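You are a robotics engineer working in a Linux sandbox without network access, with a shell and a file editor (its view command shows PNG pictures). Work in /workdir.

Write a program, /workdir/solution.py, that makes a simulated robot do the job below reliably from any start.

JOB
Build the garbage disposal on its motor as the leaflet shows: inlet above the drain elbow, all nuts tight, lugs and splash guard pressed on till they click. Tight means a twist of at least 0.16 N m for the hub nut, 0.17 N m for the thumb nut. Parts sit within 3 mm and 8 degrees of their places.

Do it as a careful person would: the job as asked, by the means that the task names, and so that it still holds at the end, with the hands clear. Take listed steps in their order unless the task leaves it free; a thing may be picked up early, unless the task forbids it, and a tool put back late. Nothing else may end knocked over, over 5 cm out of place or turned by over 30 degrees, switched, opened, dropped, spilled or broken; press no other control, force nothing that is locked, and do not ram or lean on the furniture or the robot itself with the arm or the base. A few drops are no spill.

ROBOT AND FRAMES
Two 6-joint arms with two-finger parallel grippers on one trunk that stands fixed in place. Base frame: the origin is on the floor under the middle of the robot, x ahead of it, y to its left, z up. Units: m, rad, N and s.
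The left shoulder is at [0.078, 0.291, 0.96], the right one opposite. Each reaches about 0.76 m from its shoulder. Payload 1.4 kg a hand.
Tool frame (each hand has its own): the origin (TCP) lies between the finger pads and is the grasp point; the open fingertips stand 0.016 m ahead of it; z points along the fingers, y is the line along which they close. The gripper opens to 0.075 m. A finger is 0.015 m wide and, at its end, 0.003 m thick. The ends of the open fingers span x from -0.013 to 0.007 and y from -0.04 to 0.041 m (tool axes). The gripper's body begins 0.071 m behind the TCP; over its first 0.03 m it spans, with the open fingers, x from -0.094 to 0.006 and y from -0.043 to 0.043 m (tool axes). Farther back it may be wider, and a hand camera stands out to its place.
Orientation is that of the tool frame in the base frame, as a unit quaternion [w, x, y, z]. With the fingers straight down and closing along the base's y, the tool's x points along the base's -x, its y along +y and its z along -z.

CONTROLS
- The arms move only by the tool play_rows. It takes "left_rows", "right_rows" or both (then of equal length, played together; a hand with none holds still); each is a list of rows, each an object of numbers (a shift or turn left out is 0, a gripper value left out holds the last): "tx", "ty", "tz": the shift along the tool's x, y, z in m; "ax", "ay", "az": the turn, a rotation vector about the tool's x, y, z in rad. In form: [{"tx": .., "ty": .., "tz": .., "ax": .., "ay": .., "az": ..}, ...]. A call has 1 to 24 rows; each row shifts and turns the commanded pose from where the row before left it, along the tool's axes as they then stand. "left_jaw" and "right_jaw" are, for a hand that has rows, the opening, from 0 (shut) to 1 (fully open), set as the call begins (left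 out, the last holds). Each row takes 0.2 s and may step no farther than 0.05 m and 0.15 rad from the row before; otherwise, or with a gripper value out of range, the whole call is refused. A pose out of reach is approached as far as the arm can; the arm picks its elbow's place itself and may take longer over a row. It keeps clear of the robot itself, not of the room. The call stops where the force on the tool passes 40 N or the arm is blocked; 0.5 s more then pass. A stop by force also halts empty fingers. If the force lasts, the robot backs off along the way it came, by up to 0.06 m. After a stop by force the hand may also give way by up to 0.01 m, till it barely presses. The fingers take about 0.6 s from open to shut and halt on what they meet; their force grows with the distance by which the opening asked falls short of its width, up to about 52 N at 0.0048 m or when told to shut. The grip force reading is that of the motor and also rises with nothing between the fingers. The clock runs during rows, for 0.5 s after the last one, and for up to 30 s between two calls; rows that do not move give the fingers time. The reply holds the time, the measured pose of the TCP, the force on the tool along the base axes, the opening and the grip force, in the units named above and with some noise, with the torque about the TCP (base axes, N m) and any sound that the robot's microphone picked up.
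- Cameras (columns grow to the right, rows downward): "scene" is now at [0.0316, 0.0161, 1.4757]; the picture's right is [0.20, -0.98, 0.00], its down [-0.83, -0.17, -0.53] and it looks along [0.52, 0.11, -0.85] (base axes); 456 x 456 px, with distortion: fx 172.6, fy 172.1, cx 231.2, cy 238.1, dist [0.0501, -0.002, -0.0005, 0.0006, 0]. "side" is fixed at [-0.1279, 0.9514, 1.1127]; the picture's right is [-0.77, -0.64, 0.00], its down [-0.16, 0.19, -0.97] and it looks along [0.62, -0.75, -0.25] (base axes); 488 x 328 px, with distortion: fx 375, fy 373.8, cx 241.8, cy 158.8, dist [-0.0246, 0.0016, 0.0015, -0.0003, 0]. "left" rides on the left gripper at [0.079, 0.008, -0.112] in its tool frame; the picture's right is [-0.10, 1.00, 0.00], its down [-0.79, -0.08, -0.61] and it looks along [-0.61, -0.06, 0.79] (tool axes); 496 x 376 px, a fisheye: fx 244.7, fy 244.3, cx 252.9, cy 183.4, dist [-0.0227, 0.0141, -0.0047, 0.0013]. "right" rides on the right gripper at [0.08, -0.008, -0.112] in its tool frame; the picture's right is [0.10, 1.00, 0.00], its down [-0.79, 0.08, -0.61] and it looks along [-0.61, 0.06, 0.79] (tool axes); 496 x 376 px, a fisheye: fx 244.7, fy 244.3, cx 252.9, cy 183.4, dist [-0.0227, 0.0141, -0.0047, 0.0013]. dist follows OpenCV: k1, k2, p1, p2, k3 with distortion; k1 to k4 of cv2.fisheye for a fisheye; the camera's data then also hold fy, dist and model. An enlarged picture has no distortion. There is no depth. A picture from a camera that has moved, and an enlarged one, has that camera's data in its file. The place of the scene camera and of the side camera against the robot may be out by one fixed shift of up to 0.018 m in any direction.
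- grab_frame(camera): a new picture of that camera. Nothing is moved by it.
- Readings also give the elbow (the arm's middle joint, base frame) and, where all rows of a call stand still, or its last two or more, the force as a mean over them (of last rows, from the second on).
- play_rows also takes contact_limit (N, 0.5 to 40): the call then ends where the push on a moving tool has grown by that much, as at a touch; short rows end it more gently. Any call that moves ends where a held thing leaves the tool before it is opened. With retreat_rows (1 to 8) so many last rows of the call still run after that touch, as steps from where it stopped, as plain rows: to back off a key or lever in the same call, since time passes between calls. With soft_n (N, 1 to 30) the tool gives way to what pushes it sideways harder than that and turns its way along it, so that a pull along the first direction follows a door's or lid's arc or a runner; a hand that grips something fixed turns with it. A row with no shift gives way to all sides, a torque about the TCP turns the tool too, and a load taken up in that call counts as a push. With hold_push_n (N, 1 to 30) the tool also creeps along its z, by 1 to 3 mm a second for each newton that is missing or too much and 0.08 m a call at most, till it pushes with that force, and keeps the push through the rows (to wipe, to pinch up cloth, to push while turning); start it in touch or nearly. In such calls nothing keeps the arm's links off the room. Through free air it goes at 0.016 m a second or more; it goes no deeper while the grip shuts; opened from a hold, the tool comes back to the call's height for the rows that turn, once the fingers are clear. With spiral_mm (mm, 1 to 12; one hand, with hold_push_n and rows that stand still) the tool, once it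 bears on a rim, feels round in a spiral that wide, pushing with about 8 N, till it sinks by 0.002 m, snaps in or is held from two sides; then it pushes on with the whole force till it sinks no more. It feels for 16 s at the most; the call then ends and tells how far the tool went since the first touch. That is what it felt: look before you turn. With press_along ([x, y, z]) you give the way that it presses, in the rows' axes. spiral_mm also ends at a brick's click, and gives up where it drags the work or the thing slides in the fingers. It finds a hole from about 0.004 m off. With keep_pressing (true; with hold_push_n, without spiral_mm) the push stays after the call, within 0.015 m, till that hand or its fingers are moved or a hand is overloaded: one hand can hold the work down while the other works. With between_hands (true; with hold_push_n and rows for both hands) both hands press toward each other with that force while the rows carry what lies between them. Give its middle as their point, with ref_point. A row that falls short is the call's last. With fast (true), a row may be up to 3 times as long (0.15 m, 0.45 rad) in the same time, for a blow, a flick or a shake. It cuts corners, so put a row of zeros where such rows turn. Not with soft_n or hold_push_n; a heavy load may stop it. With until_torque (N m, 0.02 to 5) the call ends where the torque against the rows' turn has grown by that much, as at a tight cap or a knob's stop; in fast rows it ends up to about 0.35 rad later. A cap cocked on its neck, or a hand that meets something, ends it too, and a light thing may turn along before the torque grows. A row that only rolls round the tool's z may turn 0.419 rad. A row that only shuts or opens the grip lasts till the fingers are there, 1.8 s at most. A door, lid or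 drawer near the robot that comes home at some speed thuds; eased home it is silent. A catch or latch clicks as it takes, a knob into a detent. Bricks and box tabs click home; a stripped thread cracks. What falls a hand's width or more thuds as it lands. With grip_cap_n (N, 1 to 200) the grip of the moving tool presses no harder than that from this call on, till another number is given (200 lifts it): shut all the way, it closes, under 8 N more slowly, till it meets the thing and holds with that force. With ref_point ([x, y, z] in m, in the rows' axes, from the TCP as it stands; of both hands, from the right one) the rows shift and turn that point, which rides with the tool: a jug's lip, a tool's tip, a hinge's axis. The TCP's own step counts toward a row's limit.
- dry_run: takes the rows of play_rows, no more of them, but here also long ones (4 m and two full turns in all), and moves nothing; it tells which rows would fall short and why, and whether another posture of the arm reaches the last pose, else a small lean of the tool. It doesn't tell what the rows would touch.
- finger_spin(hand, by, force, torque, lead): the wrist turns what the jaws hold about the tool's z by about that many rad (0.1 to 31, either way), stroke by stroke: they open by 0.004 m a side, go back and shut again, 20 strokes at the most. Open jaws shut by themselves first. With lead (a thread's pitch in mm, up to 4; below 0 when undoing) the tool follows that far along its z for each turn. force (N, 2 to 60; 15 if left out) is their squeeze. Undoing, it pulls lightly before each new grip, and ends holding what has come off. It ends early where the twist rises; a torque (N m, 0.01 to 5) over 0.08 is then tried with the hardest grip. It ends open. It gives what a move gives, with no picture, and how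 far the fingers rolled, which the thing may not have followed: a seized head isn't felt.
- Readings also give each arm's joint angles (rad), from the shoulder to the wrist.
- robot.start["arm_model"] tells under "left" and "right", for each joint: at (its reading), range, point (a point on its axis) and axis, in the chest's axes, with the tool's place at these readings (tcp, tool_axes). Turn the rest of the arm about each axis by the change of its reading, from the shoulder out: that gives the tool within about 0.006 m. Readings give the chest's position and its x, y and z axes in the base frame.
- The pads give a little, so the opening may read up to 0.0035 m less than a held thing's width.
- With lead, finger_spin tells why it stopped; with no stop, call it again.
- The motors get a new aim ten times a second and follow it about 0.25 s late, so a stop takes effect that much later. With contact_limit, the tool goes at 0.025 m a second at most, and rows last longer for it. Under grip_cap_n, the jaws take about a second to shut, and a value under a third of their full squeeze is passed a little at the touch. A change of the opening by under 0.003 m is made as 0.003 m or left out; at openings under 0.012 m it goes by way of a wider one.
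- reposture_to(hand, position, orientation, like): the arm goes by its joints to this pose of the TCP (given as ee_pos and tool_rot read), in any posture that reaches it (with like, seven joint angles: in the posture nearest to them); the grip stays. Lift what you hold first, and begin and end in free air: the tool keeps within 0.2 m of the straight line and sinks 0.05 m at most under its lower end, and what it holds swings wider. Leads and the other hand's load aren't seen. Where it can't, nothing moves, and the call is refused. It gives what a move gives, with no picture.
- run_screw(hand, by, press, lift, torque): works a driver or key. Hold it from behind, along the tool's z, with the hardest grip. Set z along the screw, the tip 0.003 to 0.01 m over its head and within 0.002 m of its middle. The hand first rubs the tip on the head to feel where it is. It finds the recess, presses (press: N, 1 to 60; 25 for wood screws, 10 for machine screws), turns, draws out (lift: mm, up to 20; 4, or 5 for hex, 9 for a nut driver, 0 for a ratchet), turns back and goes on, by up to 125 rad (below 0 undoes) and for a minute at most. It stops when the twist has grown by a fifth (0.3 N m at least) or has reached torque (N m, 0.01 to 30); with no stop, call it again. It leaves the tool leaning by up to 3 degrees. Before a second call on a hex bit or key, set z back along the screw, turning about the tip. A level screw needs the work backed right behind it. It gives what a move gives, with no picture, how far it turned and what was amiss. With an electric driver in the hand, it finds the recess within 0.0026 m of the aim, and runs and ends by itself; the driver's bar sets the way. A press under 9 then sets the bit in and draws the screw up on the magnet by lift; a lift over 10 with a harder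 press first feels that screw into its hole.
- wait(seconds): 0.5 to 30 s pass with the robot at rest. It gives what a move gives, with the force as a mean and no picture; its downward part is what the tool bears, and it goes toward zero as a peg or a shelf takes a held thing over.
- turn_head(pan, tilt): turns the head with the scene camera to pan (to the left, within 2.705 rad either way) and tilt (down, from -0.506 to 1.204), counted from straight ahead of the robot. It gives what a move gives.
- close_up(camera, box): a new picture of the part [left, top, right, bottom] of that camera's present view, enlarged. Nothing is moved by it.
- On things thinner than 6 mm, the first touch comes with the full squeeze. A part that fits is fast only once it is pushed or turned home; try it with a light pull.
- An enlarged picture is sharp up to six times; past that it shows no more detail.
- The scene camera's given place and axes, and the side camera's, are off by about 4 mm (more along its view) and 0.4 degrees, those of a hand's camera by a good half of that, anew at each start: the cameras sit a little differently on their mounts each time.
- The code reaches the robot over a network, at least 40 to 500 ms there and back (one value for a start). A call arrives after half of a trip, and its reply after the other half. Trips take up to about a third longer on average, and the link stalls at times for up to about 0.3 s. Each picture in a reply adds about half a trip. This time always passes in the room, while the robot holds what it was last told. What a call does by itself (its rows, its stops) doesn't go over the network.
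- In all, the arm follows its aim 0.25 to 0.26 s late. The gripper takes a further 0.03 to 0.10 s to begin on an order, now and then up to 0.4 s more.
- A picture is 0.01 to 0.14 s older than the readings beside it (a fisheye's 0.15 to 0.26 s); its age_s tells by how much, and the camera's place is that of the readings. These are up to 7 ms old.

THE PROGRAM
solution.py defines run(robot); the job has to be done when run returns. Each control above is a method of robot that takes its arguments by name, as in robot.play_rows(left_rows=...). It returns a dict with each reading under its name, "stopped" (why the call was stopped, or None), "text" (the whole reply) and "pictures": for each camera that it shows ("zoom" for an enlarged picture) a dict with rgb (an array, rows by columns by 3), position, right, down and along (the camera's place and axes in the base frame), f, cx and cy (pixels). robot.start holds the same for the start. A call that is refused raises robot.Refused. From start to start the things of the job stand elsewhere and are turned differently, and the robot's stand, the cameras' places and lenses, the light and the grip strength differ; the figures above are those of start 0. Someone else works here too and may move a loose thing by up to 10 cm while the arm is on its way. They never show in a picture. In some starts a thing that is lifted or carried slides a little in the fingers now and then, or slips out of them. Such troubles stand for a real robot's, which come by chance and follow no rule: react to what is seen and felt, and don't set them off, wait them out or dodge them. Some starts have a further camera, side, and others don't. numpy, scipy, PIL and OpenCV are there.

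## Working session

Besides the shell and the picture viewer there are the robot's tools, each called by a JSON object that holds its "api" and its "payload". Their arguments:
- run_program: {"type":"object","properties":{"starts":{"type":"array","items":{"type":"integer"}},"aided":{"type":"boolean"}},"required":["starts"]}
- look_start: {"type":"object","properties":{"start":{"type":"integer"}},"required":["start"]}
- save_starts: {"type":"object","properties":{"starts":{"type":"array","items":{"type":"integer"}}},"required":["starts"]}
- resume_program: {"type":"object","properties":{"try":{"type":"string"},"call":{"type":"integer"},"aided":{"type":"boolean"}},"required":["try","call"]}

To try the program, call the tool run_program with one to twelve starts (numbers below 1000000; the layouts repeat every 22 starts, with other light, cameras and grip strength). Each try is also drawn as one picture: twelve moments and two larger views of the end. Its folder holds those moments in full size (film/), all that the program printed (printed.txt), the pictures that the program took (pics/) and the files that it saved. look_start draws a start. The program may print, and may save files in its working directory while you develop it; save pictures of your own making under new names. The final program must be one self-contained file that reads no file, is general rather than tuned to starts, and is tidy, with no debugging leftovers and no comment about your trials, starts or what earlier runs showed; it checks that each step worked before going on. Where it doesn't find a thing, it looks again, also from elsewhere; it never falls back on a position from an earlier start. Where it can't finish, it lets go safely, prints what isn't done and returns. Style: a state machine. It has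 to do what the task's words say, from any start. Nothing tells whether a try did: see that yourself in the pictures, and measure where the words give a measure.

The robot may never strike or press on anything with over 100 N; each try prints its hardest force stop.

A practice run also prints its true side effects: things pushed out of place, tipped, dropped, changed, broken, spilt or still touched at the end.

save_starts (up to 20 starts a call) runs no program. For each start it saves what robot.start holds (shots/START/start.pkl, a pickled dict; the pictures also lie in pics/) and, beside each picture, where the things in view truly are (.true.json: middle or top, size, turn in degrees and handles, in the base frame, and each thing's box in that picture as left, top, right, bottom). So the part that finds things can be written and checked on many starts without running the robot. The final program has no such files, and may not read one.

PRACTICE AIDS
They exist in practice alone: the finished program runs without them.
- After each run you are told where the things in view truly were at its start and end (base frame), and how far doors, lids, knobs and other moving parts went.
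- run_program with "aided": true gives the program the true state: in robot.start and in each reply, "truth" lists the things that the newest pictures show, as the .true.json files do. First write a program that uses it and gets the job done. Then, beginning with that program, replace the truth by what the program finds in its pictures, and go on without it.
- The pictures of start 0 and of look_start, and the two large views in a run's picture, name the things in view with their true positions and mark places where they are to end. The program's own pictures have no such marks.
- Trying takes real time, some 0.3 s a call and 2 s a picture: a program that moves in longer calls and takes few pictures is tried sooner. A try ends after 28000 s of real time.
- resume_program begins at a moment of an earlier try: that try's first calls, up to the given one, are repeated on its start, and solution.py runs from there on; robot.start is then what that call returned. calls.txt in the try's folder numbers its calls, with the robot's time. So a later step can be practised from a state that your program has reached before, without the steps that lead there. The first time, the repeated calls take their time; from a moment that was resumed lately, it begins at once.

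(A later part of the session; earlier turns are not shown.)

```bash
cd /workdir; cat src/c_vision.py; cat dev/harness.py dev/tail.py
```

```text
# ---------------------------------------------------------------- pictures

class View:
    """An undistorted picture and the pose T of its camera (x right, y down, z along)."""

    def __init__(self, rgb, T, f, cx, cy):
        self.rgb, self.T, self.f, self.c = rgb, T, f, np.array([cx, cy], float)
        self.log = np.log(rgb.astype(np.float32) + 14)
        self.cache = {}

    def project(self, X):
        P = apply(inv(self.T), X)
        return self.f * P[..., :2] / np.maximum(P[..., 2:], 1e-3) + self.c

    def rays(self, uv):
        d = (np.asarray(uv, float) - self.c) / self.f
        return np.concatenate([d, np.ones(d.shape[:-1] + (1,))], axis=-1) @ self.T[:3, :3].T

    def on_plane(self, uv, z):
        d = self.rays(uv)
        return self.T[:3, 3] + d * ((z - self.T[2, 3]) / d[..., 2:])

    def scale_at(self, X):
        """Pixels to the metre at a point."""
        return self.f / max(apply(inv(self.T), X)[2], 0.02)

    def inside(self, uv, margin=3):
        h, w = self.rgb.shape[:2]
        return (uv >= margin).all(-1) & (uv[..., 0] < w - margin) & (uv[..., 1] < h - margin)

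    def smooth(self, blur):
        """The blurred log picture, and the grain of its edge response at each pixel."""
        if blur not in self.cache:
            img = cv2.GaussianBlur(self.log, (0, 0), blur)
            step = max(1, int(round(blur)))
            response = sharp_steps(img[::3, ::step])
            level = img.mean(2)
            bins = np.clip((level - 2.6) / 0.3, 0, 9)
            sampled = bins[::3, ::step][:, 4:-4].astype(int)
            centres = [b for b in range(10) if (sampled == b).sum() > 150]
            grain = [np.percentile(response[sampled == b], 40) for b in centres]
            grain = np.interp(bins, np.array(centres) + 0.5, grain).astype(np.float32)
            self.cache[blur] = img, np.maximum(grain, 0.002)
        return self.cache[blur]


def camera_pose(picture):
    axes = np.array([picture['right'], picture['down'], picture['along']], float).T
    u, _, v = np.linalg.svd(axes)
    return pose(picture['position'], u @ v)


def lens_pixels(picture, P):
    """Pixels of points given in the camera's frame, through the lens of a whole picture."""
    r = np.hypot(P[..., 0], P[..., 1]) + 1e-9
    k = picture.get('dist', np.zeros(5))
    if picture.get('model') == 'fisheye':
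        t = np.arctan2(r, P[..., 2])
        g = t * (1 + k[0] * t ** 2 + k[1] * t ** 4 + k[2] * t ** 6 + k[3] * t ** 8) / r
        a, b = P[..., 0] * g, P[..., 1] * g
    else:
        z = np.maximum(P[..., 2], 1e-3)
        x, y = P[..., 0] / z, P[..., 1] / z
        s = np.minimum(x * x + y * y, 6)
        g = 1 + k[0] * s + k[1] * s * s
        a = x * g + 2 * k[2] * x * y + k[3] * (s + 2 * x * x)
        b = y * g + 2 * k[3] * x * y + k[2] * (s + 2 * y * y)
    return np.stack([picture['f'] * a + picture['cx'], picture.get('fy', picture['f']) * b + picture['cy']], -1)


def box_round(picture, P, radius):
    """The square of a whole picture that holds a ball at P in the camera's frame."""
    across = np.cross(P, [0, 1, 0]) / np.hypot(P[0], P[2])
    down = np.cross(P, across) / norm(P)
    uv = lens_pixels(picture, P + radius * np.array([across, -across, down, -down]))
    size = np.array(picture['rgb'].shape[1::-1])
    half = np.clip(np.ptp(uv, axis=0).max() / 2, size.max() / 12, size.min() / 2)
    middle = np.clip((uv.max(0) + uv.min(0)) / 2, half, size - half)
    return [float(x) for x in (*(middle - half), *(middle + half))]


def straightened(picture, f=300.0, size=(560, 440)):
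    """The pinhole picture, with its focal length and middle, of a whole picture with a lens."""
    c = (np.array(size) - 1) / 2
    P = np.dstack([(np.dstack(np.meshgrid(*map(np.arange, size))) - c) / f, np.ones(size[::-1])])
    at = lens_pixels(picture, P).astype(np.float32)
    return cv2.remap(picture['rgb'], at, None, cv2.INTER_CUBIC, borderMode=cv2.BORDER_REPLICATE), f, c[0], c[1]


def sharp_steps(lines):
    """Strength of sharp steps along lines [line, place, colour]; soft shadow edges give none."""
    g = lines[:, 2:] - lines[:, :-2]
    ridge = g[:, 3:-3] - 0.5 * (g[:, :-6] + g[:, 6:])
    agree = np.where(ridge * g[:, 3:-3] > 0, np.minimum(np.abs(ridge), np.abs(g[:, 3:-3])), 0)
    return np.sqrt((agree ** 2).mean(2))


# ---------------------------------------------------------------- fitting meshes to pictures

def hidden(view, X, solids):
    """Which points lie behind a face of one of the (mesh, pose) pairs."""
    eye = view.T[:3, 3]
    uv = view.project(X).astype(np.float32)
    result = np.zeros(len(X), bool)
    for mesh, T in solids:
        local_eye = apply(inv(T), eye)
        front = ((local_eye - mesh.quads[:, 0]) * mesh.quad_normals).sum(1) > 0
        Q, N = mesh.quads[front], mesh.quad_normals[front]
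        corners = view.project(apply(T, Q)).astype(np.float32)
        lo, hi = corners.min(1), corners.max(1)
        i, j = np.nonzero((uv[:, :1] >= lo[:, 0]) & (uv[:, :1] <= hi[:, 0])
                          & (uv[:, 1:] >= lo[:, 1]) & (uv[:, 1:] <= hi[:, 1]))
        side = np.roll(corners, -1, axis=1)[j] - corners[j]
        to = uv[i, None] - corners[j]
        within = (side[..., 0] * to[..., 1] - side[..., 1] * to[..., 0] <= 1e-4).all(1)
        depth = ((Q[j, 0] - apply(inv(T), X[i])) * N[j]).sum(1)
        result[i[within & (depth > 0.12 * MM)]] = True
    return result


def outline(view, mesh, T, others=(), count=500):
    """Points on the mesh's visible edges (its own frame), their directions, and where they lie on which edge."""
    eye = apply(inv(T), view.T[:3, 3])
    facing = ((eye - mesh.ends[:, :1]) * mesh.normals).sum(2) > 0
    edges = np.flatnonzero((facing[:, 0] != facing[:, 1]) | (mesh.crease & facing.any(1)))
    uv = view.project(apply(T, mesh.ends[edges]))
    length = norm(uv[:, 1] - uv[:, 0]) * view.inside(uv.mean(1), -60)
    total = np.cumsum(length)
    at = np.arange(0.5, total[-1], max(total[-1] / (1.6 * count), 2.0))
    k = np.searchsorted(total, at)
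    part = 1 - (total[k] - at) / length[k]
    ends = mesh.ends[edges[k]]
    along = ends[:, 1] - ends[:, 0]
    X = ends[:, 0] + part[:, None] * along
    world = apply(T, X)
    keep = view.inside(view.project(world)) & ~hidden(view, world, [(mesh, T), *others])
    return X[keep], (along / norm(along)[:, None])[keep], edges[k][keep], part[keep]


def edge_normals(view, T, X, along):
    uv = view.project(apply(T, X))
    t = view.project(apply(T, X + 1e-4 * along)) - uv
    t /= norm(t)[:, None] + 1e-12
    return uv, np.c_[-t[:, 1], t[:, 0]]


def edge_jacobian(view, T, X, normal):
    """How far, in pixels along its normal, each point moves under a nudge of T."""
    world = apply(T, X)
    P = apply(inv(view.T), world)
    g = np.c_[normal, -(normal * P[:, :2]).sum(1) / P[:, 2]] * (view.f / P[:, 2:])
    g = g @ view.T[:3, :3].T
    return np.c_[g, np.cross(world - T[:3, 3], g)]


def edge_evidence(view, uv, normal, reach, blur):
    """For each point, how surely (0 to 1) a sharp edge crosses its normal at each step, and exactly where."""
    img, grain = view.smooth(blur)
    step = max(1.0, blur)
    n = int(np.ceil(reach / step))
    t = np.arange(-n - 5, n + 6) * step
    tangent = np.c_[normal[:, 1], -normal[:, 0]]
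    lines = 0
    for s in (-2 * step, 0, 2 * step):
        at = ((uv + s * tangent)[:, None] + t[:, None] * normal[:, None]).astype(np.float32)
        lines = lines + cv2.remap(img, at, None, cv2.INTER_LINEAR, borderMode=cv2.BORDER_REPLICATE) / 3
    s = sharp_steps(lines)
    floor = cv2.remap(grain, uv[:, None].astype(np.float32), None, cv2.INTER_NEAREST,
                      borderMode=cv2.BORDER_REPLICATE) * 3.5 + 0.008
    left, mid, right = s[:, :-2], s[:, 1:-1], s[:, 2:]
    peak = (mid > left) & (mid >= right)
    offset = np.where(peak, 0.5 * (left - right) / np.minimum(left - 2 * mid + right, -1e-9), 0)
    ratio = (mid / floor) ** 3
    return peak * ratio / (1 + ratio), t[5:-5] + offset * step


def match(evidence, place, shift, width):
    """Each point's likely edge offset near its shift, and the trust in it."""
    w = evidence * np.exp(-0.5 * ((place - shift[:, None]) / width) ** 2)
    total = w.sum(1)
    return (w * place).sum(1) / (total + 1e-9), total / (total + 0.15)


def edge_map(view, shrink):
    """Sharp edges of the shrunken picture, one layer for each of eight directions."""
    key = ('map', shrink)
    if key not in view.cache:
        img = cv2.GaussianBlur(view.log, (0, 0), 1.1)
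        img = img - 0.9 * cv2.GaussianBlur(img, (0, 0), 3.0)
        gx, gy = (cv2.Sobel(img, cv2.CV_32F, *d, scale=0.25) for d in ((1, 0), (0, 1)))
        xx, yy, xy = (cv2.blur((g * h).mean(2), (3, 3)) for g, h in ((gx, gx), (gy, gy), (gx, gy)))
        power = np.hypot(xx - yy, 2 * xy)
        strength = power / (power + (3.0 * view.smooth(1.0)[1] + 0.008) ** 2)
        angle = 0.5 * np.arctan2(2 * xy, xx - yy)
        size = (view.rgb.shape[1] // shrink, view.rgb.shape[0] // shrink)
        layers = []
        for k in range(8):
            layer = (strength * np.cos(angle - k * np.pi / 8) ** 12).astype(np.float32)
            layer = cv2.dilate(layer, np.ones((shrink | 1, shrink | 1), np.uint8))
            layer = cv2.resize(layer[:size[1] * shrink, :size[0] * shrink], size, interpolation=cv2.INTER_AREA)
            layers.append(layer - 0.7 * cv2.blur(layer, (13, 13)))
        view.cache[key] = np.array(layers)
    return view.cache[key]


def sweep(view, mesh, T, others, reach, shrink, best=2):
    """Slides the mesh's outline over the picture; gives the best (score, pixel shift) pairs."""
    X, along = outline(view, mesh, T, others, 160)[:2]
    if len(X) < 20:
        return []
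    uv, normal = edge_normals(view, T, X, along)
    n = int(np.ceil(reach / shrink)) + 1
    layers = np.pad(edge_map(view, shrink), ((0, 0), (n, n + 1), (n, n + 1)))
    windows = np.lib.stride_tricks.sliding_window_view(layers, (2 * n + 1, 2 * n + 1), axis=(1, 2))
    k = np.round(np.arctan2(normal[:, 1], normal[:, 0]) * 8 / np.pi).astype(int) % 8
    u, v = ((uv + 0.5) // shrink).astype(int).T
    score = windows[k, v, u].mean(0)
    peaks = np.argwhere(score >= cv2.dilate(score, np.ones((5, 5), np.uint8)))
    peaks = peaks[np.argsort(-score[tuple(peaks.T)])[:best]]
    return [(score[tuple(p)], (p[::-1] - n) * float(shrink)) for p in peaks]


class Fit:
    """A mesh's pose T, its covariance, and the share of its outline that the picture bears out."""

    def __init__(self, T, cov, score, points):
        self.T, self.cov, self.score, self.points = T, cov, score, points


def refine(view, mesh, T, prior, cov, others=(), widths=(6, 3, 1.5)):
    """Draws the mesh's edges onto those of the picture, held loosely to a prior pose."""
    stiff = np.linalg.inv(cov)
    for width in widths:
        X, along = outline(view, mesh, T, others, 250 if width > 2 else 500)[:2]
        if len(X) < 20:
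            return Fit(T, cov, 0.0, 0)
        uv, normal = edge_normals(view, T, X, along)
        J = edge_jacobian(view, T, X, normal)
        evidence, place = edge_evidence(view, uv, normal, 3.5 * width, 1.5 if width > 4 else 1.0)
        away = apart(T, prior)
        d = np.zeros(6)
        for w in width * np.array([1, 1, 0.8, 0.8, 0.65, 0.65, 0.55, 0.55]):
            target, trust = match(evidence, place, J @ d, w)
            weight = trust * min(1.0, 60 / len(X)) / (0.5 * w) ** 2
            H = J.T @ (weight[:, None] * J) + stiff
            d = np.linalg.solve(H, J.T @ (weight * target) - stiff @ away)
        T = nudge(T, d)
    near = evidence * np.exp(-0.5 * ((place - (J @ d)[:, None]) / 1.2) ** 2)
    return Fit(T, np.linalg.inv(H), near.max(1).mean(), len(X))


def locate(view, mesh, prior, cov, others=(), yaws=(0.0,), tries=3):
    """Finds a mesh in a picture, within about three deviations of the prior pose."""
    middle = apply(prior, mesh.middle)
    scale = view.scale_at(middle)
    ray = middle - view.T[:3, 3]
    ray /= norm(ray)
    lever = np.c_[np.eye(3), -skew(middle - prior[:3, 3])]
    P = apply(inv(view.T), middle)
    A = np.c_[np.eye(2), -P[:2] / P[2]] * scale @ view.T[:3, :3].T @ lever
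    S = A @ cov @ A.T
    gain = cov @ A.T @ np.linalg.inv(S + np.eye(2))
    reach = min(3 * np.sqrt(np.linalg.eigvalsh(S)[1]) + 4, 260)
    shrink = int(np.clip(max(mesh.radius * scale / 45, reach / 45), 2, 5))
    rest = cov - gain @ A @ cov
    depth = ray @ lever @ rest @ lever.T @ ray
    depth_step = 1.5 * shrink / (mesh.radius * scale) * P[2]
    steps = min(int(2.5 * np.sqrt(depth) / depth_step + 0.3), 3)
    found = []
    for yaw in yaws:
        start = prior @ flat(0, 0, 0, yaw)
        for k in range(-steps, steps + 1):
            push = rest @ lever.T @ ray / (depth + 1e-14) * k * depth_step
            for score, shift in sweep(view, mesh, nudge(start, push), others, reach, shrink):
                cost = 0.002 * shift @ np.linalg.solve(S + 9 * np.eye(2), shift)
                found.append((score - cost, start, push + gain @ shift))
    found.sort(key=lambda c: -c[0])
    best = Fit(prior, cov, 0.0, 0)
    for score, start, d in found[:tries]:
        if score < 0.6 * found[0][0]:
            break
        fit = refine(view, mesh, nudge(start, d), start, cov, others, (2.0 * shrink, 1.0 * shrink, 1.5))
        if fit.score > best.score:
            best = fit
    return best


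# ================================================================ development harness
import pickle, json, os, sys, time, glob, traceback
np.set_printoptions(precision=2, suppress=True, linewidth=200)
CFG = json.load(open('/workdir/dev/cfg.json'))
LOG = open('log.txt', 'w', buffering=1)
CLOCK = {'t': 0.0, 'n': 0, 'real': time.time(), 'truth': None}
def _fmt(x):
    if isinstance(x, np.ndarray) and x.shape == (6,): return '[' + ' '.join('%.1f' % v for v in x[:3] * 1e3) + ' | ' + ' '.join('%.1f' % v for v in x[3:] / DEG) + ']'
    if isinstance(x, np.ndarray) and x.shape == (4, 4): return '(%.1f %.1f %.1f y%.0f l%.1f)' % (*(x[:3, 3] * 1e3), yaw_of(x) / DEG, lean_of(x) / DEG)
    if isinstance(x, np.ndarray) and x.ndim == 1 and len(x) <= 3: return '[' + ' '.join('%.1f' % v for v in x * 1e3) + ']'
    if isinstance(x, tuple): return ' '.join(map(_fmt, x))
    if isinstance(x, (float, np.floating)): return '%.3g' % x
    return str(x)
def note(*a): print('%d %.0f' % (CLOCK['n'], CLOCK['t']), *map(_fmt, a), file=LOG)
def shot(view, items, tag, others=()):
    if CFG.get('fake'): return
    im = (255 * (view.rgb[..., ::-1] / 255.) ** .6).astype(np.uint8)
    for n, (m, T) in enumerate(items):
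        try: X = outline(view, m, T, [it for j, it in enumerate(items) if j != n] + list(others), 250)[0]
        except Exception: continue
        for u in view.project(apply(T, X)):
            cv2.circle(im, (int(round(u[0] * 16)), int(round(u[1] * 16))), 11, [(0, 0, 255), (0, 200, 0), (255, 255, 0), (255, 0, 255)][n % 4], -1, cv2.LINE_AA, 4)
    os.makedirs('ov', exist_ok=True)
    cv2.imwrite('ov/%04d_%s.jpg' % (CLOCK['n'], tag.replace(' ', '')), im)
    if CFG.get('keep'): pickle.dump(dict(rgb=view.rgb, T=view.T, f=view.f, c=view.c, items=[T for m, T in items], tag=tag, truth=CLOCK['truth'], others=[(next((k for k, v in MESHES.items() if v is m), 'palm' if m is PALM else 'platform' if m is PLATFORM_SOLID[0] else float(2 * (m.ends[0, 0, 1] - .0039))), T) for m, T in others]), open('ov/%04d_%s.pkl' % (CLOCK['n'], tag.replace(' ', '')), 'wb'))
class Spy:
    def __init__(s, robot): s.robot = robot; s.start = robot.start; s.Refused = robot.Refused; CLOCK['t'] = robot.start['t']; CLOCK['truth'] = robot.start.get('truth'); s.calls = open('spy.txt', 'w', buffering=1)
    def __getattr__(s, name):
        def call(**kw):
            r = getattr(s.robot, name)(**kw); CLOCK['n'] += 1; CLOCK['t'] = r.get('t', CLOCK['t'])
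            if r.get('truth'): CLOCK['truth'] = r['truth']
            print(CLOCK['n'], name, {k: (len(v) if k.endswith('rows') else v) for k, v in kw.items()}, '\n   ', r['text'].replace('\n', '; '), file=s.calls)
            if r.get('stopped'): note('STOPPED', r['stopped'][:160])
            return r
        return call
KIND = {'disposal motor': 'motor', 'shaft seal': 'seal', 'chamber gasket': 'gasket', 'disposal hopper': 'hopper', 'disposal stopper': 'stopper', 'swivel lug': 'lug'}
def tkind(t): return KIND.get(t['name'], t['name'])
def tpose(t):
    k = tkind(t); y = np.radians(t['yaw']); o = np.array({'motor': (11, 0), 'hopper': (-13.5, 0), 'mounting ring': (0, -2.5)}.get(k, (0, 0)) + (0,)) * MM
    c = np.array(t['centre']) - rot(2, y) @ o
    return flat(c[0], c[1], t['foot_top_z'][0], y + (30 * DEG if k == 'mounting ring' else 0))
def truth_of(name): return [(t['centre'], t['foot_top_z'], t['yaw'], t['tilt']) for t in CLOCK['truth'] or [] if tkind(t) == name]
class _P(pickle.Pickler):
    def persistent_id(s, o):
        if isinstance(o, Spy): return ('robot',)
        if isinstance(o, type) and o.__module__ == Arm.__module__: return ('cls', o.__name__)
        if isinstance(o, Kind): return ('kind', o.name)
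def checkpoint(job, state):
    note('==', state.__name__, job.seat and job.seat.name, 'real %.0f cpu %.0f' % (time.time() - CLOCK['real'], time.process_time()))
    if CFG.get('fake'): return
    os.makedirs('ck', exist_ok=True)
    tr, job.trouble = job.trouble, job.trouble and (str(job.trouble), job.trouble.thing)
    with open('ck/%04d_%s.pkl' % (CLOCK['n'], state.__name__), 'wb') as f: _P(f).dump((job, state.__name__))
    job.trouble = tr
def restore(spy, src, n):
    CLOCK['n'] = n
    class U(pickle.Unpickler):
        def persistent_load(s, k): return spy if k[0] == 'robot' else KINDS[k[1]] if k[0] == 'kind' else globals()[k[1]]
    job, state = U(open(sorted(glob.glob('/workdir/runs/%s/ck/%04d_%s.pkl' % (src, n, CFG.get('state', '*'))), key=os.path.getmtime)[0], 'rb')).load()
    job.trouble = job.trouble and Setback(*job.trouble)
    return job, state
def run(robot):
    spy = Spy(robot)
    if CFG.get('resume'): job, state = restore(spy, *CFG['resume'])
    else: job, state = Job(spy), 'start'
    if 'hook' in globals(): state = hook(job, state) or state
    job.run(getattr(job, state))
_run = run
def run(robot):
    try: _run(robot)
    except SystemExit: pass
    except Exception: note('CRASH', ''.join(traceback.format_exc().splitlines(True)[-7:]))
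```

```bash
cd /workdir; ls runs | tail -12; cat lg.sh sb.sh spy.sh m.sh res.sh; grep -n "left the tool" -B14 runs/032_start3/log.txt | head -60 | cut -c1-200
```

```text
031_start15
031_start17
031_start2
031_start21
031_start3
031_start7
032_start1
032_start14
032_start15
032_start3
033_start15
033_start3
#!/bin/bash
cd /workdir; d=${D:-$(ls -d runs/* | tail -1)}; grep -v -e ' self ' -e ' travel ' -e ' fingers ' $d/log.txt
#!/bin/bash
# sb.sh RUN [before] : context of setbacks
cd /workdir; grep -v -e ' cand ' -e ' face ' -e ' comb ' -e 'still there' runs/$1/log.txt | grep -B${2:-6} -m${3:-9} SETBACK | cut -c1-140
#!/bin/bash
# spy.sh RUN HAND calls...
cd /workdir; r=$1; o=$([ $2 = left ] && echo right || echo left); shift 2
for n in "$@"; do grep -A1 "^$n " runs/$r/spy.txt | tr -d '\n'| sed "s/${o}_[^;]*;//g; s/chest[^;]*;//g; s/[a-z]*_\(mean\|elbow\)[^;]*;//g; s/[a-z]* joints allow[^;]*;//; s/head pan[^;]*//; s/  */ /g; s/right_\|left_//g" | cut -c1-520; echo; done
#!/bin/bash
# m.sh COLS SIZE RUN:CALL ... -> view/a.jpg
cd /workdir; python3 - "$@" <<'P'
import sys,glob,cv2,numpy as np
c,S=int(sys.argv[1]),int(sys.argv[2]);ims=[];run=None
for a in sys.argv[3:]:
    if ':' in a: run,a=a.split(':')
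    r,s=run.split('_')
    for f in sorted(glob.glob(f'runs/{r}_start{s}/ov/{int(a):04d}_*.jpg')):
        im=cv2.imread(f);k=S/max(im.shape[:2]);im=cv2.resize(im,None,fx=k,fy=k,interpolation=cv2.INTER_AREA if k<1 else cv2.INTER_CUBIC)
        o=np.zeros((S,S,3),np.uint8);o[:im.shape[0],:im.shape[1]]=im[:S,:S];cv2.putText(o,s+' '+f.split('/')[-1][:-4],(3,15),0,.5,(0,255,255),1);ims.append(o)
ims+=[0*ims[0]]*(-len(ims)%c)
cv2.imwrite('view/a.jpg',np.vstack([np.hstack(ims[i:i+c]) for i in range(0,len(ims),c)]))
P
#!/bin/bash
# res.sh RUN CALL : set the checkpoint to resume from
echo "{\"keep\":1,\"resume\":[\"$(basename $(ls -d /workdir/runs/$1_*|head -1))\",$2]}" > /workdir/dev/cfg.json; cat /workdir/dev/cfg.json
213-176 306 assembly 0.755 450 [-1.4 0.1 0.1 | 0.1 0.0 -0.0]
214-176 306 part seal 0.774 179 [-0.6 0.3 0.6 | -0.9 0.4 1.7]
215-176 306 == choose seal real 622 cpu 51
216-176 306 == plan turntable real 622 cpu 51
217-176 306 plan turntable 1.88 right 44 1.9 True
218-176 306 == fetch turntable real 623 cpu 51
219-177 312 travel left 19 (80.5 468.8 1010.0 y0 l180.0) [-0.5 -2.1 1.1 | -0.3 0.2 0.0]
220-179 320 travel right 20 (662.7 -169.1 792.4 y-3 l136.0) [-5.3 -0.3 -17.2 | -0.2 0.3 0.0]
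221-180 320 self right 0.799 511 [0.1 -0.2 -2.3 | 0.4 -0.0 0.2]
222-181 320 sight turntable 0.881 578 [0.1 0.3 1.3 | -0.3 -0.2 -0.2]
223-182 323    arrive [3.4 -0.2 5.1 | 0.3 -0.1 -0.3]
224-183 325    arrive [0.9 0.0 -0.9 | -0.1 -0.2 0.2]
225-184 327 at grasp [1.4 -0.0 2.7 | 0.0 0.0 -0.0]
226-185 329 gap 0.0245
227:187 335 STOPPED stopped in row 20 (right hand): the held thing left the tool; the commanded pose is now the measured one
228:187 335 SETBACK the right arm stopped in row 20 (right hand): the held thing left the tool; the commanded pose is now the measured one
```

```bash
cd /workdir; cat dev/fake.py; cat dev/p1.py
```

```text
# dry run of solution.py against a crude kinematic stand-in: checks the planning over the layouts
import runpy,pickle,json,os,sys,glob,time
os.environ['OMP_NUM_THREADS']=os.environ['OPENBLAS_NUM_THREADS']='1'
import numpy as np
def one(s):
    os.makedirs(f'/tmp/fk/{s}',exist_ok=True);os.chdir(f'/tmp/fk/{s}')
    G=runpy.run_path('/workdir/solution.py');G=G['run'].__globals__;G['CFG'].clear();G['CFG']['fake']=1
    st=pickle.load(open(f'/workdir/shots/{s}/start.pkl','rb'));th={}
    for f in sorted(glob.glob(f'/workdir/shots/{s}/pics/*.true.json')):
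        for t in json.load(open(f))['things']: th[(t['name'],tuple(t['centre']))]=t
    Rot=G['Rotation'];Thing=G['Thing'];S={'w':0,'job':None}
    class R:
        class Refused(Exception): pass
        def __init__(s): s.start=st;s.r=dict(st);s.r['stopped']=None
        def play_rows(s,**k):
            for h in('left','right'):
                if h+'_rows' not in k: continue
                w,x,y,z=s.r[h+'_tool_rot'];M=Rot.from_quat([x,y,z,w]).as_matrix();p=np.array(s.r[h+'_ee_pos'])
                assert 1<=len(k[h+'_rows'])<=24
                for row in k[h+'_rows']:
                    t=np.array([row.get(c,0) for c in('tx','ty','tz')]);a=np.array([row.get(c,0) for c in('ax','ay','az')])
                    assert np.linalg.norm(t)<=.05*(3 if k.get('fast') else 1) and (np.linalg.norm(a)<=.15*(3 if k.get('fast') else 1)),row
                    p=p+M@t;M=M@Rot.from_rotvec(a).as_matrix();s.r['t']+=.2
                q=Rot.from_matrix(M).as_quat();s.r[h+'_tool_rot']=[q[3],*q[:3]];s.r[h+'_ee_pos']=list(p)
                if h+'_jaw' in k: s.r[h+'_finger_gap']=k[h+'_jaw']*.075 or S['w']
                j=S['job'];s.r[h+'_ft_torque']=[0,0,.5 if j and j.seat and j.seat.turned>37 else 0];s.r['heard']='snap' if k.get(h+'_jaw') is None and S.get('push') else None
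            s.r['t']+=.7;return dict(s.r)
        def grab_frame(s,camera): s.r['t']+=.4;return dict(text='',pictures={camera:st['pictures'][camera]})
        def close_up(s,camera,box): s.r['t']+=.4;return dict(text='',pictures={'zoom':st['pictures'][camera]})
    G['locate']=G['refine']=lambda v,m,T,*a,**k:G['Fit'](T,G['spread'](.3,.1),.8,300)
    B=G['Bench'];_g=B.grasp;_p=G['Workshop'].push
    def grasp(b,arm,thing,grip): S['w']=grip.width-.001;return _g(b,arm,thing,grip)
    def push(b,arm,T): arm.clicked=True
    def survey(b):
        S['job']=b;b.stow(*b.arms)
        if b.hull is None:
            for t in th.values():
                k=G['tkind'](t)
                if k in G['COUNTS']: b.things.append(Thing(k,G['tpose'](t)))
            L=json.load(open('/workdir/dev/leaf.json')).get(str(s))
            if L: b.things.append(Thing('leaflet',G['flat'](*L)))
            for n in b.missing():
                print(s,'not in truth:',n);b.outline_table();t=Thing(n,np.eye(4));t.T=G['flat'](*G['free_spots'](t,b.things,b.hull,b.arms)[0]);b.things.append(t)
            S['first']=[Thing(t.name,t.T) for t in b.things]
        b.outline_table()
    B.grasp,B.survey,G['Workshop'].push=grasp,survey,push
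    G['print']=lambda *a,**k: print(*a,**k) if k else None
    t0=time.time();G['run'](R())
    L=open('log.txt').read().splitlines();g=lambda k:[l.split(' ',2)[2] for l in L if l.split(' ')[2:3]==[k] ]
    out=f"{s}: t={G['CLOCK']['t']:.0f} cpu={time.time()-t0:.0f} "+' | '.join([x for x in g('tow') if 'None' not in x or '[]' not in x][-1:]+['aside %d'%sum('== move_aside' in l for l in L),'pulls %d'%sum('== pull' in l for l in L),'wr '+' '.join(x.split()[1][0]+x.split()[-1] for x in g('wrench'))]+list(dict.fromkeys([x[5:] for x in g('plan') if 'True' not in x or float(x.split()[-2])>4.5]+g('SETBACK')))+[x[:20] for x in g('END')]).replace(' 740.0','').replace(' l0.0','').replace('.0 ',' ')
    if any('CRASH' in l for l in L): out+='\n'+'\n'.join(L[-8:])
    j=S['job'];pickle.dump(([(t.name,t.T) for t in S['first']],[(t.name,t.T) for t in j.things],j.hull),open('first.pkl','wb'))
    if j.seat:
        for t in j.named(j.seat.name):
            if t.loose:
                P=j.planner(t);goals=G['turns'](G['raised'](j.place,j.seat.rest),j.seat.period)
                out+='\n     '+t.name+' '+' '.join('%s take %.1f r%.3f place %.1f r%.3f;'%(a.name,min(P.taking(a,t.T,g) for g in t.kind.grips),np.hypot(*(t.at-a.base)[:2]),min(P.rate(a,T@g.T,g.width+.006,j.seat.entry+.015-j.seat.rest,.008) for g in t.kind.grips for T in goals),np.hypot(*(j.place[:3,3]-a.base)[:2])) for a in j.arms)
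    return out
if __name__=='__main__':
    import multiprocessing as mp
    ss=range(22) if sys.argv[1]=='all' else [int(x) for x in sys.argv[1].split(',')]
    with mp.Pool(2,maxtasksperchild=1) as P:
        for o in P.imap(one,ss): print(o,flush=True)
import os,glob
os.environ['OMP_NUM_THREADS']=os.environ['OPENBLAS_NUM_THREADS']='1'
for _f in sorted(glob.glob('/workdir/src/*.py')): exec(compile(open(_f).read(),_f,'exec'))
note=shot=lambda *a,**k:None
import pickle,sys
class A(Arm):
    def __init__(s,name):
        s.name,s.side=name,SIDES[name];s.base=arm_base(s.side);s.trusted=True
        s.model=Calibration(s.side,pose((.29,.157*s.side,1.027),FINGERS_DOWN))
def load(s,k=0):
    d=pickle.load(open(f'/tmp/fk/{s}/first.pkl','rb'));return [Thing(n,T) for n,T in d[k]],d[2],[A('left'),A('right')]
```

```bash
cd /workdir; ./spy.sh 032_start3 right 184 185 186 187 188 189; grep -h -A1 "^187 " runs/032_start3/spy.txt | head -2 | cut -c1-300; grep -h " travel " runs/032_start{1,15,3}/log.txt | sed 's/.*\[//; s/|.*//' | python3 -c "
import sys,numpy as np
a=np.array([[float(x) for x in l.split()] for l in sys.stdin]);print(len(a),a.mean(0),a.std(0),np.percentile(a,[1,5,25,50,75,95,99],axis=0))"; grep "== plan turntable" -B300 runs/032_start3/log.txt | grep -e " motor " -e tow | tail -3
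```

```text
184 play_rows {'rows': 6} t: 327.3; ee_pos: [0.6704, -0.1629, 0.7719]; tool_rot: [0.39, 0.011, 0.92, -0.03]; force: [7.5, 1.9, -2.9]; ft_torque: [0.0, -0.08, -0.07]; finger_gap: 0.0399; finger_force: 0.0; joint angles: [0.276, 1.133, 0.0, 1.084, 0.155, 1.831, 0.195]; ; stops so far: 1

185 play_rows {'rows': 3, 'grip_cap_n': 200.0, 'jaw': 0.0} t: 328.8; ee_pos: [0.6698, -0.1622, 0.7713]; tool_rot: [0.39, 0.011, 0.92, -0.031]; force: [0.1, 0.3, 0.1]; ft_torque: [-0.02, 0.02, -0.02]; finger_gap: 0.0245; finger_force: 59.6; joint angles: [0.278, 1.134, 0.0, 1.084, 0.155, 1.834, 0.195]; ; stops so far: 1

186 play_rows {'rows': 3} t: 330.2; ee_pos: [0.6596, -0.1644, 0.7769]; tool_rot: [0.367, 0.007, 0.929, -0.038]; force: [11.8, 3.7, -6.7]; ft_torque: [0.0, -0.06, 0.0]; finger_gap: 0.0245; finger_force: 59.8; joint angles: [0.279, 1.11, 0.0, 1.084, 0.23, 1.834, 0.195]; ; stops so far: 1

187 play_rows {'rows': 21} t: 335.4; ee_pos: [0.4247, 0.0432, 0.945]; tool_rot: [0.29, -0.627, 0.687, 0.225]; force: [0.3, -0.3, -0.8]; ft_torque: [-0.01, 0.01, 0.02]; finger_gap: 0.0; finger_force: 45.5; joint angles: [0.649, 0.49, 0.0, 1.459, 0.592, 1.087, -0.679]; ; stops so far: 1; stopped in row 20 (right hand): the held thing left the tool; the commanded pose is now the measured one

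188 play_rows {'rows': 1, 'grip_cap_n': 200.0, 'jaw': 0.16} t: 336.6; ee_pos: [0.4246, 0.0432, 0.9452]; tool_rot: [0.29, -0.627, 0.687, 0.225]; force: [-0.1, -0.6, 0.6]; ft_torque: [-0.01, -0.05, -0.02]; finger_gap: 0.0119; finger_force: 0.1; joint angles: [0.649, 0.49, 0.0, 1.459, 0.592, 1.086, -0.679]; ; stops so far: 1

189 play_rows {'rows': 3} t: 338.0; ee_pos: [0.4236, 0.0429, 0.9815]; tool_rot: [0.287, -0.628, 0.687, 0.226]; force: [-2.6, -2.6, -2.9]; ft_torque: [0.09, -0.17, 0.03]; finger_gap: 0.0119; finger_force: 0.0; joint angles: [0.649, 0.482, 0.0, 1.326, 0.742, 1.086, -0.679]; ; stops so far: 1

187 play_rows {'right_rows': 21} 
    t: 335.4; left_ee_pos: [0.0974, 0.4534, 1.0096]; left_tool_rot: [-0.027, -0.65, 0.76, -0.015]; left_force: [0.0, -0.7, -0.3]; left_ft_torque: [-0.03, 0.03, 0.0]; left_finger_gap: 0.0343; left_finger_force: 0.0; left_joint angles: [-1.342, -0.206, 0.0, 1.904, 1.506, 1.58, 0.072]; left_elbow: [0.0
197 [-0.05482234  0.07969543 -0.36395939] [2.78737902 2.41669193 6.0625061 ] [[ -9.012  -6.508 -19.432]
 [ -3.8    -3.1    -8.36 ]
 [ -1.4    -1.2    -2.8  ]
 [ -0.1     0.1    -0.4  ]
 [  1.1     1.3     1.1  ]
 [  4.42    3.28   10.26 ]
 [  8.816   6.008  14.968]]
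151 260 sight motor 0.742 466 [1.8 -6.4 0.9 | -0.1 -0.3 -0.3]
154 268 motor 0.839 499 [-0.8 -1.0 -0.4 | -0.0 0.0 0.2]
154 268 tow None None (418.3 45.1 740.0 y8 l0.0) (418.3 45.1 740.0 y8 l0.0) []
```

```bash
cd /workdir; grep -n "plan mounting ring" -A22 runs/032_start15/log.txt | head -30 | cut -c1-170; grep -n "out of reach" runs/032_start*/spy.txt | sed 's/t: .*stops so far//' | cut -c1-330 | head
```

```text
669:514 1040 == plan mounting ring real 2768 cpu 92
670:514 1040 plan mounting ring 3.78 left 50 3.8 True
671-514 1040 == fetch mounting ring real 2768 cpu 92
672-515 1045 travel left 17 (716.3 313.5 791.6 y-16 l130.0) [-8.2 -6.3 -20.2 | -0.1 1.1 -0.1]
673-516 1045 self left 0.692 407 [2.7 2.3 20.5 | 0.7 -2.6 1.6]
674-517 1045 sight mounting ring 0.748 691 [10.4 0.4 8.2 | 0.2 -1.0 -0.2]
675-518 1048    arrive [2.5 5.9 16.5 | -0.2 -1.0 0.3]
676-519 1050    arrive [-2.7 -0.3 -8.6 | -0.4 0.9 -0.1]
677-520 1052    arrive [-9.5 -0.9 -21.1 | -0.4 2.9 -0.0]
678-521 1054    arrive [0.3 1.1 5.8 | 0.2 -0.5 0.0]
679-522 1056 at grasp [15.0 1.4 36.3 | 0.3 -4.8 0.1]
680-523 1057 gap 0.0068
681-525 1064 travel left 18 (395.8 512.4 1045.5 y-13 l125.5) [6.8 2.0 7.4 | 0.0 -0.4 -0.2]
682-526 1064 self left 0.593 355 [2.5 -2.3 -1.4 | -0.2 0.5 0.3]
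683-527 1064 hold mounting ring 0.398 682 2 [-18.6 -2.8 32.8 | -4.3 -17.6 -5.4]
684-527 1064 == insert mounting ring real 2803 cpu 93
685-528 1064 assembly 0.714 202 [0.9 1.9 1.0 | -0.2 0.1 0.2]
686-528 1064 miss [-27.7 17.7 1.6 | 6.6 16.1 -6.2]
687-530 1068 assembly 0.657 194 [1.2 1.1 0.7 | -0.1 0.1 -0.1]
688-530 1068 miss [2.9 0.1 0.6 | -0.3 0.5 0.1]
689-532 1071 assembly 0.669 192 [1.0 0.5 0.3 | -0.0 0.2 0.0]
690-532 1071 miss [0.8 -0.5 -0.1 | 0.1 -0.0 0.2]
691-534 1074 assembly 0.659 196 [0.9 0.7 0.9 | -0.2 -0.1 0.1]
692-534 1074 miss [-0.0 0.4 0.8 | -0.2 -0.1 0.1]
--
713:562 1110 == plan mounting ring real 2890 cpu 101
714:562 1110 plan mounting ring 1.76 left 15 1.8 True
715-562 1110 == fetch mounting ring real 2890 cpu 101
716-563 1117 travel left 17 (204.5 579.4 793.3 y15 l165.0) [-3.8 -1.4 -4.7 | -0.6 0.3 -0.4]
717-564 1117 self left 0.742 130 [1.8 0.1 -1.4 | -0.3 0.3 -0.9]
runs/032_start1/spy.txt:1184:    t: 1017.0; left_ee_pos: [0.417, 0.14, 0.9595]; left_tool_rot: [0.182, 0.802, 0.491, -0.289]; left_force: [-2.2, -0.1, -2.1]; left_ft_torque: [-0.05, -0.04, -0.01]; left_finger_gap: 0.031; left_finger_force: 0.0; left_joint angles: [0.239, 0.565, 0.0, 1.225, 1.532, 0.895, -1.868]; left_elbow: [0.2
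runs/032_start1/spy.txt:1318:    t: 1169.0; left_ee_pos: [0.0994, 0.4622, 1.0151]; left_tool_rot: [0.004, -0.661, 0.75, -0.003]; left_force: [0.3, 0.7, 0.6]; left_ft_torque: [0.05, 0.0, -0.01]; left_finger_gap: 0.0358; left_finger_force: 0.0; left_joint angles: [-1.363, -0.227, 0.0, 1.885, 1.48, 1.562, 0.082]; left_elbow: [0.052
runs/032_start15/spy.txt:660:    t: 597.2; left_ee_pos: [0.4757, 0.4704, 0.9524]; left_tool_rot: [0.106, 0.468, 0.874, -0.08]; left_force: [13.1, 5.5, 4.5]; left_ft_torque: [-0.01, 0.1, 0.02]; left_finger_gap: 0.03; left_finger_force: 0.1; left_joint angles: [-0.394, 0.796, 0.0, 0.803, 1.532, 1.306, -1.375]; left_elbow: [0.2528,
runs/032_start15/spy.txt:670:    t: 603.4; left_ee_pos: [0.4745, 0.47, 0.9394]; left_tool_rot: [0.049, 0.517, 0.853, -0.056]; left_force: [0.2, 0.1, 0.4]; left_ft_torque: [0.0, 0.0, 0.0]; left_finger_gap: 0.0361; left_finger_force: 0.1; left_joint angles: [-0.347, 0.81, 0.0, 0.836, 1.524, 1.424, -1.44]; left_elbow: [0.2591, 0.37
runs/032_start15/spy.txt:672:    t: 604.4; left_ee_pos: [0.4743, 0.47, 0.9396]; left_tool_rot: [0.049, 0.517, 0.853, -0.056]; left_force: [4.3, 0.9, 1.6]; left_ft_torque: [0.01, -0.01, 0.0]; left_finger_gap: 0.0361; left_finger_force: 0.1; left_joint angles: [-0.347, 0.808, 0.0, 0.836, 1.524, 1.424, -1.438]; left_elbow: [0.2581,
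runs/032_start15/spy.txt:674:    t: 605.6; left_ee_pos: [0.4741, 0.4697, 0.9406]; left_tool_rot: [0.05, 0.514, 0.854, -0.058]; left_force: [13.7, 4.2, 4.4]; left_ft_torque: [0.07, 0.13, 0.05]; left_finger_gap: 0.0361; left_finger_force: 0.2; left_joint angles: [-0.349, 0.813, 0.0, 0.822, 1.534, 1.419, -1.436]; left_elbow: [0.259
runs/032_start15/spy.txt:756:    t: 719.9; left_ee_pos: [0.4747, 0.4651, 0.9562]; left_tool_rot: [0.047, -0.255, 0.966, 0.007]; left_force: [14.4, 6.4, 4.9]; left_ft_torque: [-0.04, 0.15, -0.06]; left_finger_gap: 0.0361; left_finger_force: 0.0; left_joint angles: [-0.391, 0.895, 0.0, 0.616, 1.536, 1.573, 0.127]; left_elbow: [0.2
runs/032_start15/spy.txt:1036:    t: 1047.7; left_ee_pos: [0.7415, 0.3068, 0.7909]; left_tool_rot: [0.412, 0.131, 0.899, -0.067]; left_force: [-6.8, -0.2, 3.4]; left_ft_torque: [0.0, -0.14, 0.02]; left_finger_gap: 0.0201; left_finger_force: 0.0; left_joint angles: [-0.063, 1.492, 0.0, 0.311, 0.511, 1.295, -0.23]; left_elbow: [0.
```

```bash
cd /workdir; grep -e "plan thumb" -e " hold thumb" -e "assembly" -e SETBACK -e "wrench" runs/032_start14/log.txt | tail -42 | head -24 | cut -c1-150
```

```text
357 588 == plan thumb nut real 1383 cpu 63
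357 588 plan thumb nut 0.884 left 30 0.9 True
367 609 hold thumb nut 0.229 360 2 [1.3 0.7 -1.7 | -0.6 1.2 1.7]
367 609 SETBACK the thumb nut does not show in the fingers
371 616 hold thumb nut 0.582 362 2 [-0.0 0.1 -0.1 | -0.2 -0.0 -0.0]
386 627 == plan thumb nut real 1483 cpu 67
386 627 plan thumb nut 0.882 left 30 0.9 True
396 647 hold thumb nut 0.206 370 2 [-1.1 -0.4 1.0 | 0.3 -0.8 -0.7]
396 647 SETBACK the thumb nut does not show in the fingers
400 654 hold thumb nut 0.581 371 2 [-0.1 0.2 -0.3 | -0.4 0.1 -0.0]
415 666 == plan thumb nut real 1575 cpu 72
415 666 plan thumb nut 0.882 left 30 0.9 True
425 686 hold thumb nut 0.255 358 2 [3.3 -0.1 -3.1 | 1.2 1.8 0.9]
425 686 SETBACK the thumb nut does not show in the fingers
429 693 hold thumb nut 0.588 362 2 [0.6 0.2 0.3 | -0.3 0.2 0.2]
445 706 == plan thumb nut real 1659 cpu 76
445 706 plan thumb nut 0.883 left 30 0.9 True
455 727 hold thumb nut 0.25 379 2 [-0.5 -0.2 1.0 | 1.3 0.6 1.4]
455 727 SETBACK the thumb nut does not show in the fingers
459 734 hold thumb nut 0.609 369 1 [0.1 0.1 0.1 | 0.0 0.1 -0.1]
475 747 == plan thumb nut real 1759 cpu 81
475 747 plan thumb nut 0.881 left 30 0.9 True
485 768 hold thumb nut 0.205 360 2 [0.8 0.6 -1.7 | 1.2 0.2 4.0]
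485 768 SETBACK the thumb nut does not show in the fingers
```

```bash
cd /workdir; grep "out of reach" runs/032_start*/spy.txt | sed 's/t: .*stops so far//' | cut -c1-300 | head; ./spy.sh 032_start15 left 515 518 519 520 521 522 | sed 's/tool_rot[^;]*;//; s/ft_torque.*finger_force[^;]*;//' | cut -c1-260; ./m.sh 3 400 032_14:367 371 032_15:517 527 528; ls runs/032_start15/ov | tail -50 | tr '\n' ' '
```

```text
runs/032_start1/spy.txt:    t: 1017.0; left_ee_pos: [0.417, 0.14, 0.9595]; left_tool_rot: [0.182, 0.802, 0.491, -0.289]; left_force: [-2.2, -0.1, -2.1]; left_ft_torque: [-0.05, -0.04, -0.01]; left_finger_gap: 0.031; left_finger_force: 0.0; left_joint angles: [0.239, 0.565, 0.0, 1.225, 1.532, 0.895, 
runs/032_start1/spy.txt:    t: 1169.0; left_ee_pos: [0.0994, 0.4622, 1.0151]; left_tool_rot: [0.004, -0.661, 0.75, -0.003]; left_force: [0.3, 0.7, 0.6]; left_ft_torque: [0.05, 0.0, -0.01]; left_finger_gap: 0.0358; left_finger_force: 0.0; left_joint angles: [-1.363, -0.227, 0.0, 1.885, 1.48, 1.562, 0
runs/032_start15/spy.txt:    t: 597.2; left_ee_pos: [0.4757, 0.4704, 0.9524]; left_tool_rot: [0.106, 0.468, 0.874, -0.08]; left_force: [13.1, 5.5, 4.5]; left_ft_torque: [-0.01, 0.1, 0.02]; left_finger_gap: 0.03; left_finger_force: 0.1; left_joint angles: [-0.394, 0.796, 0.0, 0.803, 1.532, 1.306, -1.
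runs/032_start15/spy.txt:    t: 603.4; left_ee_pos: [0.4745, 0.47, 0.9394]; left_tool_rot: [0.049, 0.517, 0.853, -0.056]; left_force: [0.2, 0.1, 0.4]; left_ft_torque: [0.0, 0.0, 0.0]; left_finger_gap: 0.0361; left_finger_force: 0.1; left_joint angles: [-0.347, 0.81, 0.0, 0.836, 1.524, 1.424, -1.44];
runs/032_start15/spy.txt:    t: 604.4; left_ee_pos: [0.4743, 0.47, 0.9396]; left_tool_rot: [0.049, 0.517, 0.853, -0.056]; left_force: [4.3, 0.9, 1.6]; left_ft_torque: [0.01, -0.01, 0.0]; left_finger_gap: 0.0361; left_finger_force: 0.1; left_joint angles: [-0.347, 0.808, 0.0, 0.836, 1.524, 1.424, -1.
runs/032_start15/spy.txt:    t: 605.6; left_ee_pos: [0.4741, 0.4697, 0.9406]; left_tool_rot: [0.05, 0.514, 0.854, -0.058]; left_force: [13.7, 4.2, 4.4]; left_ft_torque: [0.07, 0.13, 0.05]; left_finger_gap: 0.0361; left_finger_force: 0.2; left_joint angles: [-0.349, 0.813, 0.0, 0.822, 1.534, 1.419, -
runs/032_start15/spy.txt:    t: 719.9; left_ee_pos: [0.4747, 0.4651, 0.9562]; left_tool_rot: [0.047, -0.255, 0.966, 0.007]; left_force: [14.4, 6.4, 4.9]; left_ft_torque: [-0.04, 0.15, -0.06]; left_finger_gap: 0.0361; left_finger_force: 0.0; left_joint angles: [-0.391, 0.895, 0.0, 0.616, 1.536, 1.573
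runs/032_start15/spy.txt:    t: 1047.7; left_ee_pos: [0.7415, 0.3068, 0.7909]; left_tool_rot: [0.412, 0.131, 0.899, -0.067]; left_force: [-6.8, -0.2, 3.4]; left_ft_torque: [0.0, -0.14, 0.02]; left_finger_gap: 0.0201; left_finger_force: 0.0; left_joint angles: [-0.063, 1.492, 0.0, 0.311, 0.511, 1.295
515 play_rows {'rows': 18, 'jaw': 0.48} t: 1045.2; ee_pos: [0.7386, 0.3072, 0.8047];  force: [5.5, -0.2, -0.1];  joint angles: [-0.063, 1.431, 0.0, 0.375, 0.515, 1.297, -0.234]; 

518 play_rows {'rows': 7, 'jaw': 0.27466666666666667} t: 1047.7; ee_pos: [0.7415, 0.3068, 0.7909];  force: [-6.8, -0.2, 3.4];  joint angles: [-0.063, 1.492, 0.0, 0.311, 0.511, 1.295, -0.23]; left hand out of reach, approached as far as the arm can: row 2 (row 

519 play_rows {'rows': 6, 'jaw': 0.27466666666666667} t: 1049.7; ee_pos: [0.7359, 0.3006, 0.7661];  force: [3.2, -1.0, -2.3];  joint angles: [-0.054, 1.548, 0.0, 0.276, 0.524, 1.293, -0.23]; 

520 play_rows {'rows': 6, 'jaw': 0.27466666666666667} t: 1051.7; ee_pos: [0.7288, 0.3, 0.7539];  force: [5.8, 0.8, -4.7];  joint angles: [-0.052, 1.55, 0.0, 0.304, 0.529, 1.297, -0.229]; 

521 play_rows {'rows': 6, 'jaw': 0.27466666666666667} t: 1053.7; ee_pos: [0.7392, 0.3021, 0.7803];  force: [-3.3, 0.2, -0.4];  joint angles: [-0.054, 1.471, 0.0, 0.391, 0.461, 1.302, -0.234]; 

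522 play_rows {'rows': 7} t: 1055.9; ee_pos: [0.7544, 0.3023, 0.7952];  force: [-4.0, -0.4, 4.0];  joint angles: [-0.054, 1.517, 0.0, 0.283, 0.45, 1.299, -0.232]; 

0576_assembly.jpg 0576_assembly.pkl 0578_assembly.jpg 0578_assembly.pkl 0579_holdmountingring.jpg 0579_holdmountingring.pkl 0584_assembly.jpg 0584_assembly.pkl 0584_part.jpg 0584_part.pkl 0587_sightsplashguard.jpg 0587_sightsplashguard.pkl 0595_holdsplashguard.jpg 0595_holdsplashguard.pkl 0596_assembly.jpg 0596_assembly.pkl 0598_assembly.jpg 0598_assembly.pkl 0600_assembly.jpg 0600_assembly.pkl 0602_assembly.jpg 0602_assembly.pkl 0603_holdsplashguard.jpg 0603_holdsplashguard.pkl 0608_assembly.jpg 0608_assembly.pkl 0608_part.jpg 0608_part.pkl 0610_assembly.jpg 0610_assembly.pkl 0618_assembly.jpg 0618_assembly.pkl 0618_part.jpg 0618_part.pkl 0621_sightstopper.jpg 0621_sightstopper.pkl 0629_holdstopper.jpg 0629_holdstopper.pkl 0630_assembly.jpg 0630_assembly.pkl 0632_assembly.jpg 0632_assembly.pkl 0634_assembly.jpg 0634_assembly.pkl 0635_holdstopper.jpg 0635_holdstopper.pkl 0640_assembly.jpg 0640_assembly.pkl 0640_part.jpg 0640_part.pkl 
```

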